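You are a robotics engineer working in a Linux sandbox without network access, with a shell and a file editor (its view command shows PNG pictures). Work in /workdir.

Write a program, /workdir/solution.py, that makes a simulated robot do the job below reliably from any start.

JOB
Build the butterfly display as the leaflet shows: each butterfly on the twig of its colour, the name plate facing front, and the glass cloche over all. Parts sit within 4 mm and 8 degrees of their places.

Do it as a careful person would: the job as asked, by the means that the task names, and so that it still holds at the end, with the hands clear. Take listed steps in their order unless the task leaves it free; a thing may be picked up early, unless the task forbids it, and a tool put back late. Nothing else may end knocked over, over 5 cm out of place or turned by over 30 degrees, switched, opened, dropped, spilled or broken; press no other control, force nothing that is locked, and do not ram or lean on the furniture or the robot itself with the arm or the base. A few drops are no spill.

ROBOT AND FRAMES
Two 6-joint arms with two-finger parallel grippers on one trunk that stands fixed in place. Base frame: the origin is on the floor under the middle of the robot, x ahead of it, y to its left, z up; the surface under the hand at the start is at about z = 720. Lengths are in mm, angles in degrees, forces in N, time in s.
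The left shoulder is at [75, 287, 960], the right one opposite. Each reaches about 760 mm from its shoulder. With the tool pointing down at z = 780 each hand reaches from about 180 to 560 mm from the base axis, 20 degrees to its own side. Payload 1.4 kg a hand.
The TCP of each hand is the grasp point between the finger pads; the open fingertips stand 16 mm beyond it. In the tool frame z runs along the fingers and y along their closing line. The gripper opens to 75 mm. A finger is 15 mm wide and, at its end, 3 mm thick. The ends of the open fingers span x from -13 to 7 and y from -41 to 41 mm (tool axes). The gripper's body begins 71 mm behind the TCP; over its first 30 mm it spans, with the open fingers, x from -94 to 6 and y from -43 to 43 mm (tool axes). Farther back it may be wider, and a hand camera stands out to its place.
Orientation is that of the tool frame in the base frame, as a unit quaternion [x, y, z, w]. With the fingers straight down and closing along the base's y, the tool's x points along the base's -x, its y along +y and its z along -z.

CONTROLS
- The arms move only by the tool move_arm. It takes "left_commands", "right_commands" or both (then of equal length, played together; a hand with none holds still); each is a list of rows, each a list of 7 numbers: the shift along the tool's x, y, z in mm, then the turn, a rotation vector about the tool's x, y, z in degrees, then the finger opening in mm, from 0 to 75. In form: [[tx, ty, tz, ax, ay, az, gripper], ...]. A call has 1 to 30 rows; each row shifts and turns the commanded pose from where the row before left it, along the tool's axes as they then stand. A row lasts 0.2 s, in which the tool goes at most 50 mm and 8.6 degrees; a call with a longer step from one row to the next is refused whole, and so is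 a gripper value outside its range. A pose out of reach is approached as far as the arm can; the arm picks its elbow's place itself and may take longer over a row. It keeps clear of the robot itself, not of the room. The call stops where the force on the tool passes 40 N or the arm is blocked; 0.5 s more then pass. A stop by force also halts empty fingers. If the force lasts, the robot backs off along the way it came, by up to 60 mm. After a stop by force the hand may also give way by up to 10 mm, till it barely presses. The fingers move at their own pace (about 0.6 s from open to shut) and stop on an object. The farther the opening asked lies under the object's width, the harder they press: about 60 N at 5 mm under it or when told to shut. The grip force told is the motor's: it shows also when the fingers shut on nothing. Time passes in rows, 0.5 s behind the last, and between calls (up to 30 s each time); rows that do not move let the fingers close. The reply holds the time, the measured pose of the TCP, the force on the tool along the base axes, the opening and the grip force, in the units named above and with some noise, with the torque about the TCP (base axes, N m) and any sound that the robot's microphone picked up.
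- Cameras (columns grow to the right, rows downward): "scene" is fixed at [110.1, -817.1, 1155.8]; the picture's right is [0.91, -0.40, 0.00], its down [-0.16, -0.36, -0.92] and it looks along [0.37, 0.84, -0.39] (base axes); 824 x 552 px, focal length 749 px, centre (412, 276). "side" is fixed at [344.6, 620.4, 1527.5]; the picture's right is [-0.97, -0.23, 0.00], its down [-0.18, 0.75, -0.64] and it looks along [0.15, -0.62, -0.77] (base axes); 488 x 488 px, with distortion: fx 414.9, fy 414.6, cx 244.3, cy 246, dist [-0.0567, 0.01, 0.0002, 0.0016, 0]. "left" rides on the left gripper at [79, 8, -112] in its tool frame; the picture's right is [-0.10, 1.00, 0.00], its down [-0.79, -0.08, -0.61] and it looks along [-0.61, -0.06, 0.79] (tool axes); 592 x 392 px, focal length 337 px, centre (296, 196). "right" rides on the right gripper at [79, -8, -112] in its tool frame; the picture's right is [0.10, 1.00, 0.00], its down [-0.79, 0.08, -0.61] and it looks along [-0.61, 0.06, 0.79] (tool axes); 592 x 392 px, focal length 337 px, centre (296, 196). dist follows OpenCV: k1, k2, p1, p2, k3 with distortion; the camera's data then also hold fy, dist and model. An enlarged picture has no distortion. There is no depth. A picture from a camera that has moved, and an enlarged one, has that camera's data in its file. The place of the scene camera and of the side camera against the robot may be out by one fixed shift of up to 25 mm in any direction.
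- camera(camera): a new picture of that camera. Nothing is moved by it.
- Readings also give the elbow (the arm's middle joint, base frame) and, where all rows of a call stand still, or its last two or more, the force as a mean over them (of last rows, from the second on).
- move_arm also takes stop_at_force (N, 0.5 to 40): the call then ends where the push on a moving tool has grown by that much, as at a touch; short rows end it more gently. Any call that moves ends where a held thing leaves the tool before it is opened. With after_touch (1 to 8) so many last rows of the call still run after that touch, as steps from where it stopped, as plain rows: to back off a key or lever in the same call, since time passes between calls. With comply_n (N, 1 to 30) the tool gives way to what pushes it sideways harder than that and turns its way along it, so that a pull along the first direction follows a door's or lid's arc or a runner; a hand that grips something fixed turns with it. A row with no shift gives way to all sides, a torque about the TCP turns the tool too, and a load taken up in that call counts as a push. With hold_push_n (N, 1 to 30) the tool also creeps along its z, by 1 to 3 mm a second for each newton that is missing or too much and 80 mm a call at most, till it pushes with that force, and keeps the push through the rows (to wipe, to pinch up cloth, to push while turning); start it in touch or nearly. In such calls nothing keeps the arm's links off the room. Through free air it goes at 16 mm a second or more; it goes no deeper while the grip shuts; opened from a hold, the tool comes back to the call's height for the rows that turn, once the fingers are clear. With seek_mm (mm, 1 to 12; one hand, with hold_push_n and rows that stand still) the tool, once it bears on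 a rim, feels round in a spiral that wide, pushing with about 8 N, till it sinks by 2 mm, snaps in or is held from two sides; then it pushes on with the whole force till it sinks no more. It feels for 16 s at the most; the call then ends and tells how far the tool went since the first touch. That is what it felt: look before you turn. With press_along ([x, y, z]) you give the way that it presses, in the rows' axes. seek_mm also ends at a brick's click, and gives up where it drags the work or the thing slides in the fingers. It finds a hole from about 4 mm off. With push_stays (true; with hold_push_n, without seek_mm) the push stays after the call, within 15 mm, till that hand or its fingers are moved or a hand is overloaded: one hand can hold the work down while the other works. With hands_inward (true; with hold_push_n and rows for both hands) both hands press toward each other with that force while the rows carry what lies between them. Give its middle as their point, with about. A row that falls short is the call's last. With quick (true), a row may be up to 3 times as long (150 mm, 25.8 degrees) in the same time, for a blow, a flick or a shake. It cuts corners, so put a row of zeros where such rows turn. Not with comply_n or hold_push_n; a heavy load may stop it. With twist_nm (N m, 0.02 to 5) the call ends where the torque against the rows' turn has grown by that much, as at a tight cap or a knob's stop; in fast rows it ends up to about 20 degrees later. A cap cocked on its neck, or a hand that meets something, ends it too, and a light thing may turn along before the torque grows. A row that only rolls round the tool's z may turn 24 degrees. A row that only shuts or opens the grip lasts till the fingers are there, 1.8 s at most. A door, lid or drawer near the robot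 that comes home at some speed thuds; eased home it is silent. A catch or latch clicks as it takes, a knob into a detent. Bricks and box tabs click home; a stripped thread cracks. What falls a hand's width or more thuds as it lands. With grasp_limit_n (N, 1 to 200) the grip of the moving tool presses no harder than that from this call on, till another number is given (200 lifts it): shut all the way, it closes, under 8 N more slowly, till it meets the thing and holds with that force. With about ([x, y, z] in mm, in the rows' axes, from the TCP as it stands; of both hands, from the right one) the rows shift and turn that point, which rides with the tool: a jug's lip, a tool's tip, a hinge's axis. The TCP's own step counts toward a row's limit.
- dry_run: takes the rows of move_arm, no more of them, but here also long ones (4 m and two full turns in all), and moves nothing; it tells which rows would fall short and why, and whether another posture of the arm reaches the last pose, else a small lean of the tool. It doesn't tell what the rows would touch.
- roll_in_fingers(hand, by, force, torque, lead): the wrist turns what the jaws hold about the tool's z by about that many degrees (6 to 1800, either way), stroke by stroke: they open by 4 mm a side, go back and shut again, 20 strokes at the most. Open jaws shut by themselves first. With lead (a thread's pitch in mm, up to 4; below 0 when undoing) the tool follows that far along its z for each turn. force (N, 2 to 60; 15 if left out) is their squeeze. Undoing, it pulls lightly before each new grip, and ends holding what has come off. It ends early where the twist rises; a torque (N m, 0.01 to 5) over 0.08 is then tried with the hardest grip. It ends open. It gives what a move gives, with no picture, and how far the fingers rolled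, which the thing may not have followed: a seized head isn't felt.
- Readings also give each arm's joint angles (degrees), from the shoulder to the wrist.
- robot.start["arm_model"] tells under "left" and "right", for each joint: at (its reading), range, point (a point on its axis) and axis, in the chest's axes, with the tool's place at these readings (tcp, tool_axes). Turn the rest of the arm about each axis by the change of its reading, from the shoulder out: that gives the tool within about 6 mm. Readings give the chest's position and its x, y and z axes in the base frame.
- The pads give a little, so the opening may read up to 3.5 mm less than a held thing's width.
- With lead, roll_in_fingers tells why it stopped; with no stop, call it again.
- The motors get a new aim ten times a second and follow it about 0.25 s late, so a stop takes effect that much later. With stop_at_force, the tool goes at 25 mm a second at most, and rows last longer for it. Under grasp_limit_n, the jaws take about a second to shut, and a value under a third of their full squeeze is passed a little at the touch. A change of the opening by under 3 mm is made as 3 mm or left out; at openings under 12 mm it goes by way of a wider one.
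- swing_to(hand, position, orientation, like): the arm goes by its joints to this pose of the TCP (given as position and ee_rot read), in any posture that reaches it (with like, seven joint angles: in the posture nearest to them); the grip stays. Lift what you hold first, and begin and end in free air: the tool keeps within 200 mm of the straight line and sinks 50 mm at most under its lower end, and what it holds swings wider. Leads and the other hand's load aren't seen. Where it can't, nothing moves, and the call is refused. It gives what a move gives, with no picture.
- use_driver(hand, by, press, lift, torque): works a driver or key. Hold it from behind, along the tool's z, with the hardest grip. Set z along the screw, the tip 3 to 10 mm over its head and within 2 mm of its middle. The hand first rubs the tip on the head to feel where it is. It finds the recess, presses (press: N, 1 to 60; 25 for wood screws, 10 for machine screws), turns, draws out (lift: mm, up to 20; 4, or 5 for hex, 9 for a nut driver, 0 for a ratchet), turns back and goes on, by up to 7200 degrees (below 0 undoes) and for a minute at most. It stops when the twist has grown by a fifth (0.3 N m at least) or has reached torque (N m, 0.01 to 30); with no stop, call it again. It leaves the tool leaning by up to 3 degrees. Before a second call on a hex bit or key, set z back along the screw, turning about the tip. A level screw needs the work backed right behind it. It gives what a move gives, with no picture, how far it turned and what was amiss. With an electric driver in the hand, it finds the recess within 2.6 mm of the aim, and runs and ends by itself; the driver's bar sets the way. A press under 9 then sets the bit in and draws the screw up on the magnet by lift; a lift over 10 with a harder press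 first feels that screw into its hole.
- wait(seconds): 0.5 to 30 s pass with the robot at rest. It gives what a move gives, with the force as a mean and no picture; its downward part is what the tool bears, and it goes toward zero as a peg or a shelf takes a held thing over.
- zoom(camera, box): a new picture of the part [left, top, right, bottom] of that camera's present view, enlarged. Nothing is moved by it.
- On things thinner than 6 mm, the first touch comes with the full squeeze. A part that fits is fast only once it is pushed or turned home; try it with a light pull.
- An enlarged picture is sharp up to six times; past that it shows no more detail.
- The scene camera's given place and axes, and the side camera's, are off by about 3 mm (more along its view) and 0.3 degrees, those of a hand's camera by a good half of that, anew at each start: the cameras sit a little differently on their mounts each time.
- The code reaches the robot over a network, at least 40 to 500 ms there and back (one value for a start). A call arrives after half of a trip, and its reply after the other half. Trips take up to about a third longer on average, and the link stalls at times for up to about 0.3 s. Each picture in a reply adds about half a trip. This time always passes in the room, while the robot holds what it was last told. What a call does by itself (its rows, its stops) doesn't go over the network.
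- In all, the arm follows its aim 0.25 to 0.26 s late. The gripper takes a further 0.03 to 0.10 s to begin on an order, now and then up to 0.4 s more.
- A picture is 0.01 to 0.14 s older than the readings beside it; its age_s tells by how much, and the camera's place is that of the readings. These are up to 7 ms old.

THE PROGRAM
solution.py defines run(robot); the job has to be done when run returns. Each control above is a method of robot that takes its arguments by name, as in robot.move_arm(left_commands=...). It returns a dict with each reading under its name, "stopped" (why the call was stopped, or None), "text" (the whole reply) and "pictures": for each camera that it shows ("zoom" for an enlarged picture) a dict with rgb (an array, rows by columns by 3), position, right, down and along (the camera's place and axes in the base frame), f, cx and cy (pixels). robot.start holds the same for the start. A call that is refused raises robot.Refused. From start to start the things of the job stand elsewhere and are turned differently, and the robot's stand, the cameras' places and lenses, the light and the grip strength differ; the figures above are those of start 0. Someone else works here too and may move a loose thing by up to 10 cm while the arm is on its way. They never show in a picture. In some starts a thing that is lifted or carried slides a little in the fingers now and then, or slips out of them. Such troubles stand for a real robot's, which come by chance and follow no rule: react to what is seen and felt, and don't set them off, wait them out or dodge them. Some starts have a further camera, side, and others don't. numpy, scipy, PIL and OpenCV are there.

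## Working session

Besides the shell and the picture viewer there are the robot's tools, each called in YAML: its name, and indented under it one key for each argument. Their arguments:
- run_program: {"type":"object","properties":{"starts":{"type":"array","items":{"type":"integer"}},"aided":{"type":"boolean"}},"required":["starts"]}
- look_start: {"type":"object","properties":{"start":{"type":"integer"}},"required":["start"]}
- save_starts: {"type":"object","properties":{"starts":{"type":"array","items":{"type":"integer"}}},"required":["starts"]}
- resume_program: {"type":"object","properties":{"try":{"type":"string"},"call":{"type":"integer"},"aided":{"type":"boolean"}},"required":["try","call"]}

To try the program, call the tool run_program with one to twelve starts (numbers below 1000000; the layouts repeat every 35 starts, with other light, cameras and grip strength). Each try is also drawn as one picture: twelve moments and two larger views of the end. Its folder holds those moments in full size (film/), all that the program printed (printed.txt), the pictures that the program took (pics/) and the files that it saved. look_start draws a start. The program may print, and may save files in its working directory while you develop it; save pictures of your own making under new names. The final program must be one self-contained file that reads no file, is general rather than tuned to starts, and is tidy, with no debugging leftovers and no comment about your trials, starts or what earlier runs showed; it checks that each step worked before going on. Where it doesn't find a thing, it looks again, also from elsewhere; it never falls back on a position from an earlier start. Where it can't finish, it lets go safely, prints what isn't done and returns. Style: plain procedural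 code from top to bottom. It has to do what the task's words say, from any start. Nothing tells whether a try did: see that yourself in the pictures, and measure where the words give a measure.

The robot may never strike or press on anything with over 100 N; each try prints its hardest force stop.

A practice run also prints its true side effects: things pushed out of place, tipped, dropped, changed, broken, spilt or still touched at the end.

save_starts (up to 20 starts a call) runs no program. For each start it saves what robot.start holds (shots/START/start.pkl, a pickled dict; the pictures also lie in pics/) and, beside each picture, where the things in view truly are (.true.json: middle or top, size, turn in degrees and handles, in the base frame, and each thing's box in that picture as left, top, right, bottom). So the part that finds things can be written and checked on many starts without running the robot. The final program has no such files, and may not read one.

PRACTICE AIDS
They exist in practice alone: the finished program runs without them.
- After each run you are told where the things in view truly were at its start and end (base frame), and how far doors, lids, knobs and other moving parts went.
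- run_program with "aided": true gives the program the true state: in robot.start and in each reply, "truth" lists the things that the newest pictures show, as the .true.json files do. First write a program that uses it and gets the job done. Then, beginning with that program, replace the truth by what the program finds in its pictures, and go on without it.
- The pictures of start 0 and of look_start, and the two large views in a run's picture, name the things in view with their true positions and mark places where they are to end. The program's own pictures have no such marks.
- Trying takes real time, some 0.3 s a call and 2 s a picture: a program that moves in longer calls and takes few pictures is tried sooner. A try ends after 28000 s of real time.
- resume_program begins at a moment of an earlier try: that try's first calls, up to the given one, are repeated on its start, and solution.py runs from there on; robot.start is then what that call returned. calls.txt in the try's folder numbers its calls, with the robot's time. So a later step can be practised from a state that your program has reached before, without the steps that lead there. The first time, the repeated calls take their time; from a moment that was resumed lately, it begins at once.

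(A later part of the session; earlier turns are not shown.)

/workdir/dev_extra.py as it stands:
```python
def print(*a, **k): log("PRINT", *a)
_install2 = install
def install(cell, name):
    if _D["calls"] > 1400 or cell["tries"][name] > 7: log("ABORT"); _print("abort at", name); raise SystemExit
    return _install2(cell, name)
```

```bash
cd /workdir && wc -l src/* && cat build.py
```

```text
   229 src/a_geometry.py
   233 src/b_shapes.py
   345 src/c_vision.py
   298 src/d_motion.py
   169 src/e_looking.py
   375 src/f_finding.py
   250 src/g_planning.py
   465 src/h_handling.py
    81 src/z_main.py
  2445 total
# build.py [final] [resume RUN START CALL]
import glob,sys,base64
s=''.join(open(f).read() for f in sorted(glob.glob('/workdir/src/*.py')))
if 'final' not in sys.argv:
    extra=open('/workdir/dev_extra.py').read()
    if 'resume' in sys.argv:
        r,st,c=map(int,sys.argv[sys.argv.index('resume')+1:][:3])
        f=glob.glob(f'/workdir/runs/{r:03d}_start{st}*/cp{c:04d}.pkl')[0]
        extra+=f'\nimport base64\ndef prepare(cell):\n    cell.update(_pk.loads(base64.b64decode({base64.b64encode(open(f,"rb").read())!r}))); _D["calls"]={c}; _D["cell"]=cell\n    for a in cell["arms"].values(): a.setdefault("gripped",0); a.setdefault("lead",np.zeros(2)); a.setdefault("drift",np.zeros(3)); a.setdefault("aim",joints_for(a["hand"],a["command"])); a.setdefault("friction",np.zeros(6)); a.setdefault("watched",np.zeros(3))\n'
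        extra+='def new_arm(*a): return None\n'
        extra+=f'_review = review\ndef review(cell):\n    if _D["calls"] > {c}: _review(cell)\n'
    for a in sys.argv:
        if a.startswith('until='): extra=extra.replace('if _D["calls"] > 1400','if name.startswith("%s") or _D["calls"] > 1400'%a[6:])
    s+=open('/workdir/dev_tail.py').read().replace('exec(open("/workdir/dev_extra.py").read())',extra)
open('/workdir/solution.py','w').write(s); print(len(s.split('\n')),'lines')
```

```bash
cd /workdir && cat src/z_main.py && cat dev_tail.py dev_extra.py
```

```text
# --------------------------------------------------------------------- job

STEPS = (("fir cone", "snail", "toadstool", "name plate"),
         ("lower branch",),
         ("blue butterfly", "white butterfly", "green butterfly", "orange butterfly"),
         ("upper branch",),
         ("pink butterfly", "yellow butterfly", "purple butterfly", "teal butterfly", "red butterfly"),
         ("cloche",))
TRIES, REVIEWS = 12, 3


def prepare(cell):
    """Finds the base, learns each arm's errors from it and looks where the parts are."""
    for arm in cell["arms"].values():
        follow(cell, arm, [arm["joints"], REST])
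    for _ in range(3):
        find_base(cell)
        if all(calibrate(cell, cell["arms"][hand]) for hand in HANDS[::-1]):
            return take_stock(cell)
    raise Trouble("the hand cameras do not see the base well")


def review(cell):
    """Looks over the display from both sides; small parts that are not seen seated are no longer done."""
    pictures, middle = [], apply(cell["poses"]["base"], (0, 0, 65 if "upper branch" in cell["done"] else 50))
    for hand, arm in cell["arms"].items():
        if stand_back(cell, arm):
            arm["opening"] = OPEN
        pictures += look_at(cell, arm, middle, 110, 2, (280, 340, 400), np.sign(SHOULDER[hand]) * (0, 0.25, 0))
    follow_base(cell, pictures)
    cell["done"] = [name for name in cell["done"] if name in STANDS or seen_seated(cell, pictures, name)]


def complete(cell, names):
    """Works on these parts until all are seated; a stubborn one waits while the others go in."""
    tries = cell["tries"]
    while any(name not in cell["done"] for name in names):
        name = min((name for name in names if name not in cell["done"]), key=lambda name: tries[name] // 4)
        if tries[name] >= TRIES:
            raise Trouble("the %s would not go into its place" % name)
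        tries[name] += 1
        try:
            if install(cell, name):
                cell.update(done=cell["done"] + [name], bumps=[])
                if name in STANDS:
                    seat = seat_of(cell, name)
                    cell["poses"][name] = seat @ spin(2, turn_of(inv(seat) @ cell["poses"][name])[2])
        except Trouble as trouble:
            print("%s: %s" % (name, trouble))
            if any(arm["holds"] for arm in cell["arms"].values()):
                raise


def run(robot):
    cell = dict(robot=robot, poses={}, hints={}, bumps=[], done=[], tries=dict.fromkeys(SEATS, 0),
                arms={hand: new_arm(robot.start, hand) for hand in HANDS})
    due = []
    try:
        prepare(cell)
        for step in STEPS:
            due += step
            complete(cell, due)
            for _ in range(REVIEWS if len(step) > 1 else 0):
                review(cell)
                if len(cell["done"]) == len(due):
                    break
                complete(cell, due[::-1])
    except (Trouble, robot.Refused) as trouble:
        print("Stopped: %s." % trouble)
    for arm in cell["arms"].values():
        try:
            if arm["holds"]:
                set_down(cell, arm)
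            stand_back(cell, arm)
        except (Trouble, robot.Refused) as trouble:
            print("The %s hand is not clear: %s." % (arm["hand"], trouble))
    missing = [name for step in STEPS for name in step
               if name not in cell["done"] or (name not in ROUND and abs(yaws_of(cell, name)[0]) > 8)]
    print("Not done: %s." % ", ".join(missing) if missing else "The display is complete.")


# ======================================================= development logging
import pickle as _pk, time as _tm, traceback as _tb, os as _os
np.set_printoptions(precision=2, suppress=True, linewidth=200)
_D = dict(n=0, calls=0, t0=_tm.time(), time=0, cell=None)
_LOG = open("log.txt", "w", buffering=1)
import builtins as _bi
def log(*a): _bi.print("[%d %.0fs]" % (_D["calls"], _D["time"]), *a, file=_LOG)
def _show(pose): return np.r_[pose[:3, 3], turn_of(pose)]
class _Proxy:
    def __init__(s, r): s.r = r; s.start = r.start; s.Refused = r.Refused
    def __getattr__(s, name):
        def f(**k):
            r = getattr(s.r, name)(**k); _D["calls"] += 1; _D["reply"] = r; _D["time"] = r.get("time", _D["time"])
            if name == "move_arm":
                h = "left" if "left_commands" in k else "right"
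                _D.setdefault("moves", []).append((_D["calls"], h, k, {a: b for a, b in r.items() if a != "pictures"}, _D["cell"]["arms"][h]["command"].copy()))
                odd = [l for l in r["text"].split("\n") if ":" not in l or any(w in l.lower() for w in ("reach", "short", "sound", "heard", "thud", "click", "seek", "felt"))]
                if r["stopped"] or odd: log("   !", h, r["stopped"], odd)
            return r
        return f
_PIECES = {id(p): i for i, p in enumerate([*FINGERS[-1], *FINGERS[1], *PALM, *ARM_PIECES.values()])}
_photograph = photograph
def photograph(cell, arm, point, radius):
    p = _photograph(cell, arm, point, radius); p["n"] = _D["calls"]; shot = _D["reply"]["pictures"]["zoom"]
    cv2.imwrite("p%04d.png" % p["n"], shot["rgb"][:, :, ::-1])
    _pk.dump(dict(shot={a: b for a, b in shot.items() if a != "rgb"}, pose=p["pose"], hand=arm["hand"], point=point, radius=radius, arms=cell["arms"], poses=cell["poses"],
                  blockers=[(_PIECES[id(a)], p["pose"] @ b) for a, b in p["fingers"]] + [(_PIECES[id(a)], b) for a, b in p["other_arm"]]), open("p%04d.pkl" % p["n"], "wb"))
    return p
def _trace(name, fmt):
    g = globals().get(name)
    if g is None: return
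    def f(*a, **k):
        t = _tm.time()
        try: r = g(*a, **k)
        except Trouble as e: log(name, "TROUBLE", e); raise
        try: log(name, fmt(r, *a, **k), "(%.1fs)" % (_tm.time() - t))
        except Exception as e: log(name, "fmt error", repr(e))
        return r
    globals()[name] = f
def _record(pictures, name, pose):
    _D.setdefault("fits", []).append((_D["calls"], [p.get("n") for p in pictures], [dict(name=name, pose=pose)], [p["pose"] for p in pictures]))
    return "#%d %s" % (len(_D["fits"]) - 1, [p.get("n") for p in pictures])
_fit_edges = fit_edges
def fit_edges(pictures, name, *a, **k):
    r = _fit_edges(pictures, name, *a, **k); _D["last"] = (_D.get("last", []) + [r])[-16:]; return r
def _match_text(r, cell, pictures, name, pose, doubt, slack=None):
    f = [f for f in _D["last"] if np.allclose(f["pose"], r[0])][0]
    return "%s %s %s d%s r%.2f s%.2f" % (_record(f["pictures"], name, r[0]), name, _show(r[0]).round(1), np.r_[r[0][:3, 3] - pose[:3, 3], turn_of(r[0] @ inv(pose))].round(1), r[1], f["support"])
def _reg_text(r, cell, pictures, host, blockers=()):
    if r is None: return "%s %s NONE" % (_record(pictures, host, cell["poses"][host]), host)
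    c = cell["poses"][host][:3, 3]
    return "%s %s s%.2f tilt %.1f yaw %.1f %s" % (_record(r, host, cell["poses"][host]), host, _D["last"][-1]["support"], tilt_of(cell["poses"][host]), turn_of(cell["poses"][host])[2], " ".join(str((apply(a["pose"] @ inv(b["pose"]), c) - c).round(1)) for a, b in zip(r, pictures)))
_match = match
_trace("match", _match_text)
_trace("registered", _reg_text)
_trace("glance", lambda r, cell, arm, name, pose: "%s %s d%s" % (_record(_D["last"][-1]["pictures"], name, r), name, (middle_of(name, r) - middle_of(name, pose)).round(1)))
_trace("fit_held", lambda r, cell, pictures, name, start: "%s s%.2f d%s" % (_record(r["pictures"], name, r["pose"]).split(" [")[0], r["support"], _show(inv(start) @ r["pose"]).round(1)))
_trace("observe", lambda r, cell, arm, host, place: "off %s drift %s" % (_show(inv(cell["poses"][host] @ place) @ r[0]).round(1), r[1].round(1)))
_trace("follow_base", lambda r, cell, pictures: "%s fit %s s%.2f" % (_show(cell["poses"]["base"]).round(1), _show(_D["last"][-1]["pose"]).round(1), _D["last"][-1]["support"]))
_guesses, _loud = guesses, match
def guesses(cell, pictures, name):
    global match
    match = _match
    try: g = _guesses(cell, pictures, name)
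    finally: match = _loud
    log("guesses", name, np.array([x[1] for x in g]), (middle_of(name, g[0][0]).round(), "tilt %.0f" % tilt_of(g[0][0])) if g else None); return g
def _grip_text(T):
    y = heading(T[:, 1]) - 90; d = spin(2, -y) @ T
    return "%s y%.0f p%.0f" % ((T @ [0, 0, 14, 1])[:3].round().astype(int), wrap(y), np.degrees(np.arctan2(d[0, 2], -d[2, 2])))
_trace("plan", lambda m, cell, name, *a, **k: m and "%s merit %.0f %s %s %s" % (name, 0, m["hand"], _grip_text(m["tool"]), "" if m["final"] else "STOP HANDOVER" if m["end"] is None else "STOP %s" % _show(m["end"]).round()))
_trace("plan_hand_over", lambda r, cell, giver: "%s w%.0f %s at %s" % (r[1]["hand"], r[1]["width"], _grip_text(r[1]["tool"]), _show(r[0]).round()))
_trace("take", lambda r, cell, name, move: "width %.1f" % cell["arms"][move["hand"]]["width"])
_trace("sink", lambda r, cell, arm, host, place, entry: "%s" % (held_pose(arm)[:3, 3] - (cell["poses"][host] @ place)[:3, 3]).round(1))
_trace("is_seated", lambda r, cell, name: "%s %s %s" % (name, r, _show(inv(seat_of(cell, name)) @ cell["poses"][name]).round(1)))
for _n in ("put", "locate", "set_down", "review", "straighten"): _trace(_n, lambda r, *a, **k: "")
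_install = install
def install(cell, name):
    _pk.dump({k: v for k, v in cell.items() if k != "robot"}, open("cp%04d.pkl" % _D["calls"], "wb")); log("=====", name)
    return _install(cell, name)
_print = _bi.print
def print(*a, **k):
    if "file" not in k: log("PRINT", *a)
    _print(*a, **k)
_trace("calibrate", lambda r, cell, arm: (r, arm["hand"], arm["offsets"], arm["lead"], _show(arm["mount"]), _show(inv(arm["lens"]) @ arm["camera"])))
_new_arm = new_arm
_send = send
def send(cell, *a, **k):
    _D["cell"] = cell
    return _send(cell, *a, **k)
exec(open("/workdir/dev_extra.py").read())
_run = run
def run(robot):
    try: _run(_Proxy(robot))
    except SystemExit: pass
    except Exception: log(_tb.format_exc()); print(_tb.format_exc().strip().split("\n")[-1])
    finally:
        _pk.dump({k: _D.get(k) for k in ("fits", "moves")}, open("log.pkl", "wb"))
        print("calls", _D["calls"], "robot time %.0f" % _D["time"], "real %.0f" % (_tm.time() - _D["t0"]), "cpu %.0f" % _tm.process_time(), "rss", __import__("resource").getrusage(0).ru_maxrss // 1024)
def print(*a, **k): log("PRINT", *a)
_install2 = install
def install(cell, name):
    if _D["calls"] > 1400 or cell["tries"][name] > 7: log("ABORT"); _print("abort at", name); raise SystemExit
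    return _install2(cell, name)
```

```bash
cd /workdir && cat src/f_finding.py
```

```text
# ----------------------------------------------------------------- finding

BUTTERFLIES = [colour + " butterfly" for colour in (*LOWER_SLEEVES, *UPPER_SLEEVES)]
KEY_COLOURS = {"lower branch": ("green", "blue", "orange"), "upper branch": ("purple", "teal", "pink"),
               "toadstool": ("red",), "snail": ("shell",), "fir cone": ("scales",), "name plate": ("gold",),
               **{name: (name.split()[0], "brown") for name in BUTTERFLIES}}
LEFT_PLACES = [(60, 180), (-130, 190), (-140, 380), (-40, 480)]
RIGHT_PLACES = [(-110, -30), (0, -170), (-50, -330)]
ALL_PLACES = [(x, y) for x in (-150, 50) for y in range(-400, 501, 180)]
LIKELY, SURE, SURE_OF_GLASS = 0.38, 0.55, 0.26
STANDING, SLIDING = (3, 3, 1, 0.1, 0.1, 0.1), (6, 6, 0.1, 0.01, 0.01, 3)
TIGHT, LOOSE = (0.3, 0.04), (0.9, 0.15)
FRONT, PIVOT, SHELL, KNOB = np.array([-1.0, 0.0, 0.0]), 9 * UP, 19 * UP, 201 * UP
HOLDERS = {"name plate": shift([(-140, 0, -31)]),
           **dict.fromkeys(BUTTERFLIES, shift([(*at, -31.4) for at in RACK_HOLES]))}
ATTITUDES = frame(Rotation.random(900, 0).as_matrix())
UPRIGHTS = spin(2, np.arange(0, 360, 10.0))
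SWEEP = shift(sheet((-120, -120, 0), (240, 0, 0), (0, 240, 0), 6))
STABLE_TILTS = {"fir cone": (0, 90), "snail": (0, 90, 57), "toadstool": (0, 76, 156)}


def attitudes_of(name):
    """Sets of attitudes in which a part may lie; a butterfly's sides look alike, so it is taken to face front."""
    if name in STABLE_TILTS:
        return [turns @ spin(1, tilt) for tilt in STABLE_TILTS[name]
                for turns in np.split(UPRIGHTS, 3 if tilt == 90 else 1)]
    if name in STANDS:
        return [UPRIGHTS] + [np.concatenate(UPRIGHTS[::2, None] @ spin(1, tilt) @ UPRIGHTS[::2])
                             for tilt in (35, 55, 90, 140)]
    return [turns[turns[:, 0, 0] > 0] if name in BUTTERFLIES else turns for turns in (UPRIGHTS, ATTITUDES)]


def tumbled(pose):
    """The snail standing and lying in all directions, with its shell where it is."""
    attitudes = np.r_[UPRIGHTS[:1], UPRIGHTS[::3] @ spin(1, 82)]
    return shift(apply(pose, SHELL)) @ attitudes @ shift(-SHELL)


def plausibility(name, pose):
    """Below 1 for a pose in which a part would not rest by itself."""
    unsteady = min(abs(tilt_of(pose) - tilt) for tilt in STABLE_TILTS.get(name, [tilt_of(pose)]))
    return np.interp(unsteady, (15, 35), (1, 0.75))


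def best_first(name, found):
    """Sorts (pose, rating) guesses by how well they are rated and how well the part would rest so."""
    return sorted(found, key=lambda guess: -guess[1] * plausibility(name, guess[0]))


def middle_of(name, pose):
    return apply(pose, SHAPES[name]["middle"])


def focus_of(name, pose, margin):
    """The middle and the radius of the ball that a close picture of a part has to show."""
    if name == "cloche":
        return apply(pose, KNOB), 27 + margin
    return middle_of(name, pose), SHAPES[name]["radius"] + margin


def in_sight(picture, points, blockers=()):
    seen = inside(picture, project(picture, points))
    seen[seen] = ~unseen(picture, points[seen], blockers)
    return seen


def height_over_floor(name, poses):
    corners = SHAPES[name]["hull"]["corners"] @ np.swapaxes(poses[..., :3, :3], -1, -2) + poses[..., None, :3, 3]
    return (corners[..., 2] - floor_under(corners)).min(axis=-1)


def is_free(point, known):
    """Whether a point lies clear of the known things."""
    return all(norm(apply(pose, SHAPES[name]["cloud"]) - point).min() > 6
               for name, pose in known.items() if name != "tray")


def glimpses(pictures, colour, size, known):
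    """Points at which patches of a colour, about size mm across, line up in the pictures."""
    heights, lines = np.arange(-42, 150, 2.0), []
    pieces = [piece for name, pose in known.items() if name != "tray" for piece in placed_pieces(name, pose)]
    alike = [(pose @ piece["middle"])[:3] for piece, pose in pieces if piece["colour"] == colour]
    for picture in pictures:
        eye = picture["pose"][:3, 3]
        for ray, area in zip(*blobs(picture, colour, (0.3 * size / 700) ** 2)):
            line = eye + np.outer((heights - eye[2]) / min(ray[2], -0.3), ray)
            explained = any(norm(np.cross(point - eye, ray)) < 7 for point in alike)
            if ray[2] < -0.3 and 0.35 < np.sqrt(area) * norm(line[0] - eye) / size < 3 and not explained:
                lines.append(np.c_[line, np.full(len(line), 0.6 if hidden(eye, line[:1], pieces)[0] else 1)])
    if not lines:
        return []
    points, weights = np.split(np.concatenate(lines[:300]), [3], axis=1)
    agreed, count = np.zeros(len(points)), np.full(len(points), 1.0)
    for picture in pictures:
        near, wide = (patch_likeness(picture, colour, points, share * size) for share in (0.6, 3))
        seen = in_sight(picture, points)
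        agreed, count = agreed + seen * (near - wide), count + seen
    scores = (weights[:, 0] * agreed / count * (np.abs(points[:, 0] + 10) < 280) * (np.abs(points[:, 1]) < 650)
              * ((points[:, 2] < 45) | (norm(points[:, :2]) < 110)))
    chosen = []
    for index in np.argsort(-scores)[:1500]:
        point = points[index]
        if scores[index] > 0.07 and len(chosen) < 7 and all(norm(point - each) > size for each in chosen):
            if is_free(point, known):
                chosen.append(point)
    return chosen


def wing_colour(pictures, name, pose, spot_sets):
    """The colour that most of a butterfly's wing spots show, if any shows clearly."""
    wings = [spots[(colours == name.split()[0]) & (spots[:, 6] > 0)] for spots, colours in spot_sets]
    votes = {colour: colour_scores(pictures, [(spots, np.full(len(spots), colour)) for spots in wings],
                                   pose[None], 0.5)[0] for colour in (*LOWER_SLEEVES, *UPPER_SLEEVES)}
    return max(votes, key=votes.get) if max(votes.values()) > 0.3 else None


def rating_of(name, fit, blockers):
    """From 0 to 1, how well the pictures bear out a fitted part's outline and each of its colours."""
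    pictures, pose = fit["pictures"], fit["pose"]
    spot_sets = [spots_in_sight(picture, name, pose, blockers) for picture in pictures]
    shares = [(max(agreed[0], 0) + 3) / (seen[0] + 5)
              for colour, (agreed, seen) in colour_tallies(pictures, spot_sets, pose[None], 0.5).items()
              if colour not in FAINT] or [0.6]
    rating = np.sqrt(np.exp(np.mean(np.log(shares))) * fit["support"])
    if name in BUTTERFLIES and pose[2, 3] < 10:
        rating *= {name.split()[0]: 1, None: 0.75}.get(wing_colour(pictures, name, pose, spot_sets), 0.4)
    return rating


def match(cell, pictures, name, pose, doubt, slack=LOOSE):
    """Fits a part near a pose to the pictures; gives its pose and a rating from 0 to 1."""
    def best_from(poses):
        fits = [fit_edges(pictures, name, start, doubt, blockers, slack=slack) for start in poses]
        return max(((fit["pose"], rating_of(name, fit, blockers)) for fit in fits), key=lambda guess: guess[1])

    blockers = standing_pieces(cell, [name])
    starts = [pose, search(pictures, name, [pose], doubt, blockers)[0]]
    if name == "snail":
        starts += [*pose @ UPRIGHTS[6::6], *starts[1] @ UPRIGHTS[3::6]]
    best = best_from(starts)
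    if name in BUTTERFLIES and pose[2, 3] > 10 and best[1] < 0.68:
        turned = best_from(pose @ spin(2, np.array([-48, -32, -16, 16, 32, 48])))
        return turned if turned[1] > best[1] + 0.06 else best
    return best


def note_move(cell, name, change):
    """Notes that a thing has moved, and with it all that is seated on it."""
    cell["poses"][name] = change @ cell["poses"][name]
    for part in cell["done"]:
        if SEATS[part][0] == name and part in cell["poses"]:
            note_move(cell, part, change)


def host_fit(pictures, host, pose, blockers, reaches=NEAR):
    """Fits the cameras to a host that stands at a pose; a branch may have turned and tipped in its socket."""
    return fit_edges(pictures, host, pose, (0.1, 2 if host in STANDS else 0.3), blockers, reaches,
                     (reaches[0] / 2, 0.15))


def host_starts(picture, host, pose, blockers):
    """The poses from which a host is sought, each with its reaches and a handicap; the likeliest first."""
    yield pose, NEAR, 0
    by_colour = search([picture], host, [pose], (6, 0.1), blockers)[0]
    handicap = 0.03 + 0.006 * norm(middle_of(host, by_colour) - middle_of(host, pose))
    yield by_colour, NEAR, handicap
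    if host in STANDS:
        turns = np.r_[np.outer((0, -4, 4, -8, 8), UP), ring(4, 0, sides=6)]
        for start, extra in ((pose, 0), (by_colour, handicap)):
            pivot = apply(start, PIVOT)
            upright = moved(start, np.r_[0, 0, 0, turn_of(swing(start[:3, 2], UP))], pivot)
            for turned in moved(upright, np.c_[0 * turns, turns], pivot):
                yield turned, NEAR, 0.04 + extra
    yield pose, FAR, 0.2 if host in STANDS else 0.05


def registered(cell, pictures, host, blockers=()):
    """The pictures with their cameras placed by a host that they show; None if they do not show it.

    A picture in which the host should be seen, but is not, is marked as adrift.
    """
    known, blockers = cell["poses"][host], standing_pieces(cell, [host]) + list(blockers)
    enough, fits = 0.35 if host == "base" else 0.5, []
    for picture in pictures:
        best = dict(support=enough, pose=known, pictures=[picture])
        for start, reaches, handicap in host_starts(picture, host, known, blockers):
            fit = host_fit([picture], host, start, blockers, reaches)
            best = max(best, dict(fit, support=fit["support"] - handicap), key=lambda each: each["support"])
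            if best["support"] > 0.72 or not fit["sought"][0]:
                break
        fits.append(best)
    if all(each["support"] == enough for each in fits):
        return None
    joint = []
    for pose in (each["pose"] for each in fits if each["support"] > enough):
        views = [dict(each["pictures"][0], pose=shift(middle_of(host, pose) - middle_of(host, each["pose"]))
                      @ each["pictures"][0]["pose"]) for each in fits]
        joint.append(host_fit(views, host, pose, blockers))
    fit = max(joint, key=lambda each: each["support"])
    if host in STANDS:
        note_move(cell, host, shift(apply(known, PIVOT) - apply(fit["pose"], PIVOT)) @ fit["pose"] @ inv(known))
    return [dict(view, pose=cell["poses"][host] @ inv(fit["pose"]) @ view["pose"], adrift=adrift)
            for view, adrift in zip(fit["pictures"], fit["found"] < 0.8 * enough * (fit["sought"] - 10))]


def follow_leads(cell, pictures, name, leads, known):
    """The poses clear of known things that (point, seed poses, weight) leads come to, with ratings, best first."""
    found = []
    for point, seeds, weight in leads:
        views = [picture for picture in pictures if in_sight(picture, point[None])[0]]
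        views = sorted(views, key=lambda view: norm(view["pose"][:3, 3] - point))[:4]
        if name in STABLE_TILTS and views and norm(point[:2]) > 110:
            way = unit(sum(unit(view["pose"][:3, 3] - point) for view in views))
            seeds = np.r_[seeds, shift(np.outer(-height_over_floor(name, seeds), way / way[2])) @ seeds]
        heights = height_over_floor(name, seeds)
        seeds = seeds[(heights > -8) & ((heights < 20) | (norm(point[:2]) < 110))]
        if len(seeds) and views:
            doubt = (2, 8) if len(seeds) > 1 else (1, 2)
            pose, score = search(views, name, seeds, doubt, rounds=5, count=160)
            if is_free(middle_of(name, pose), known):
                found.append((pose, score * weight, views))
    found = sorted(found, key=lambda guess: -guess[1])[:5]
    return best_first(name, [match(cell, views, name, pose, (2, 6)) for pose, _, views in found])


def guesses(cell, pictures, name):
    """Poses that a part may have anywhere in these pictures, with their ratings, best first."""
    if name == "cloche":
        return [cloche_guess(cell, pictures)]
    leads = [(middle_of(name, pose), pose[None], 1) for pose in HOLDERS.get(name, ())]
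    found = follow_leads(cell, pictures, name, leads, {})
    known = {other: pose for other, pose in cell["poses"].items() if other not in (name, "cloche")}
    for colour in KEY_COLOURS[name]:
        if found and found[0][1] * plausibility(name, found[0][0]) > 0.68:
            break
        corners = np.concatenate([piece["corners"] for piece in SHAPES[name]["pieces"] if piece["colour"] == colour])
        key, size = (corners.min(axis=0) + corners.max(axis=0)) / 2, min(np.ptp(corners, axis=0).max(), 25)
        leads = [(point, shift(point) @ turns @ shift(-key), 0.95 ** rank)
                 for rank, point in enumerate(glimpses(pictures, colour, size, known)) for turns in attitudes_of(name)]
        found = best_first(name, found + follow_leads(cell, pictures, name, leads, known))
    return found


def cloche_guess(cell, pictures):
    """The pose of the cloche upright on the tray, found by its rim, and its rating."""
    places = shift(sheet((-150, 100, TRAY), (330, 0, 0), (0, 430, 0), 4))
    agreed, _ = colour_tallies(pictures, [SPOTS["cloche"]] * len(pictures), places, 3)["rim"]
    pose, _ = search(pictures, "cloche", places[np.argsort(-agreed)[:10]], (2, 2, 0.5, 0, 0, 0))
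    return match(cell, pictures, "cloche", pose, STANDING)


def nearer_arm(cell, point):
    return min(cell["arms"].values(), key=lambda arm: norm(apply(arm["mount"], SHOULDER[arm["hand"]]) - point))


def survey(cell, places, count, side=np.zeros(3), arm=None):
    """Wide pictures of these places on the table, by this arm or else by the nearer one."""
    pictures = []
    for place in places:
        point = np.r_[place, -20.0]
        pictures += look_at(cell, arm or nearer_arm(cell, point), point, 150, count, (340, 400), side)
    return pictures


def mind_cloche(cell, point):
    """Looks where the cloche stands now, if a hand at this point could meet it."""
    known = cell["poses"].get("cloche", shift(50, 350, TRAY))[:3, 3]
    if norm((point - known)[:2]) < 330:
        pictures = look_at(cell, nearer_arm(cell, known), known, 190, 2, (380, 420, 460))
        pose, rating = cloche_guess(cell, pictures)
        if rating > SURE_OF_GLASS:
            cell["poses"]["cloche"] = pose


def follow_base(cell, pictures):
    """Notes where the base stands, if the pictures show that it has been moved; tells whether they show it."""
    known = cell["poses"]["base"]
    places = {name: inv(known) @ cell["poses"][name] for name in cell["done"]}

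    def fit_from(start):
        blockers = [piece for name, place in places.items() for piece in placed_pieces(name, start @ place)]
        return fit_edges(pictures, "base", start, SLIDING, blockers, FAR)

    def best_of(poses):
        scores = sum(colour_scores(pictures, [SPOTS[name]] * len(pictures), poses @ place, 2)
                     for name, place in dict(places, base=np.eye(4)).items())
        return poses[scores.argmax()]

    fit = fit_from(known)
    if fit["support"] < 0.6:
        fit = fit_from(best_of(SWEEP @ known))
        fit = fit_from(best_of(fit["pose"] @ spin(2, np.arange(-60, 60, 1.5))))
    change = inv(known) @ fit["pose"]
    if fit["support"] > 0.6 and (norm(change[:2, 3]) > 2.5 or abs(turn_of(change)[2]) > 1.5):
        note_move(cell, "base", fit["pose"] @ inv(known))
    return fit["support"] > 0.6


def seek_base(cell):
    """Looks for the base with a free hand, round where it was last seen."""
    arm = next(arm for arm in cell["arms"].values() if not arm["holds"])
    follow_base(cell, look_at(cell, arm, cell["poses"]["base"][:3, 3], 190, 3, (380, 420, 460)))


def survey_tray(cell, arm, places, side=np.zeros(3)):
    """Pictures of places on the tray; where the base stood off its place, the arm's frame is set by the tray."""
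    pictures = survey(cell, places, 2, side, arm)
    swept = search(pictures, "tray", SWEEP @ spin(2, heading(arm["mount"][:, 0])), (4, 4, 0, 0, 0, 2))[0]
    fits = [fit_edges(pictures, "tray", start, SLIDING, reaches=FAR)
            for start in (np.eye(4), inv(cell["poses"]["base"]), swept)]
    best = max(fits, key=lambda fit: fit["support"])
    if best["support"] < fits[0]["support"] + 0.15 or norm(best["pose"][:2, 3]) < 8:
        return pictures
    arm["mount"] = inv(best["pose"]) @ arm["mount"]
    cell["poses"]["base"] = inv(best["pose"])
    return survey(cell, places, 2, side, arm)


def take_stock(cell):
    """Looks over the tray and notes where each part lies, or seems to."""
    pictures = survey_tray(cell, cell["arms"]["left"], LEFT_PLACES)
    pose, rating = cloche_guess(cell, pictures)
    if rating > SURE_OF_GLASS:
        cell["poses"]["cloche"] = pose
    pictures += survey_tray(cell, cell["arms"]["right"], RIGHT_PLACES, FRONT)
    for name in sorted(KEY_COLOURS, key=lambda name: name in RINGS):
        for pose, rating in guesses(cell, pictures, name)[:1]:
            if rating > LIKELY:
                cell["poses"][name] = pose


def inspect(cell, name, pose):
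    """Looks closely at a place where a part should be; tells whether it is there."""
    (point, radius), host = focus_of(name, pose, 25), SEATS[name][0]
    near = host in cell["poses"] and norm(seat_of(cell, name)[:3, 3] - pose[:3, 3]) < 15
    arm, side = nearer_arm(cell, point), pose[:3, :3] @ FRONT * (name in HOLDERS and not near)
    if name == "cloche" and not near:
        pictures = look_at(cell, arm, pose[:3, 3], 105, 3, (300, 350, 400, 450))
    else:
        pictures = look_at(cell, arm, point, radius, 2 + (name in RINGS), (200, 250, 320, 380),
                           -side if side[2] < -0.4 else side)
    if near:
        pictures = registered(cell, pictures, host, placed_pieces(name, pose)) or pictures
    pose, rating = match(cell, pictures, name, pose, STANDING if name == "cloche" else (2, 5))
    if near and rating > SURE - 0.1:
        cell["poses"][name] = pose
        return True
    if rating * plausibility(name, pose) < 0.72:
        pose, rating = best_first(name, [(pose, rating)] + guesses(cell, pictures, name))[0]
    if name == "snail" and not near:
        pose, rating = best_first(name, [match(cell, pictures, name, each, (2, 6))
                                         for each in (pose, *tumbled(pose))])[0]
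    if name in RINGS and tilt_of(pose) < 22 and not near:
        pose = moved(pose, np.r_[0, 0, 0, turn_of(swing(pose[:3, 2], UP))], middle_of(name, pose))
    sure = rating > (SURE_OF_GLASS if name == "cloche" and not near else SURE + 0.08 * (name == "name plate"))
    if sure:
        cell["poses"][name] = pose
    return sure


def locate(cell, name):
    """Makes sure where a part lies: where it was last seen, else round there, else anywhere."""
    if name in cell["poses"]:
        last = cell["poses"][name] if name == "cloche" else cell["poses"].pop(name)
        cell["hints"][name] = middle_of(name, last)[:2]
        if inspect(cell, name, last):
            return
    hint = cell["hints"].get(name, (-40, -250 if name in HOLDERS else 300))
    for place in [hint] + sorted(ALL_PLACES, key=lambda place: norm(np.subtract(place, hint))):
        for pose, rating in guesses(cell, survey(cell, [place], 3), name)[:2]:
            if rating > LIKELY and inspect(cell, name, pose):
                return
    raise Trouble("it was not found")
```

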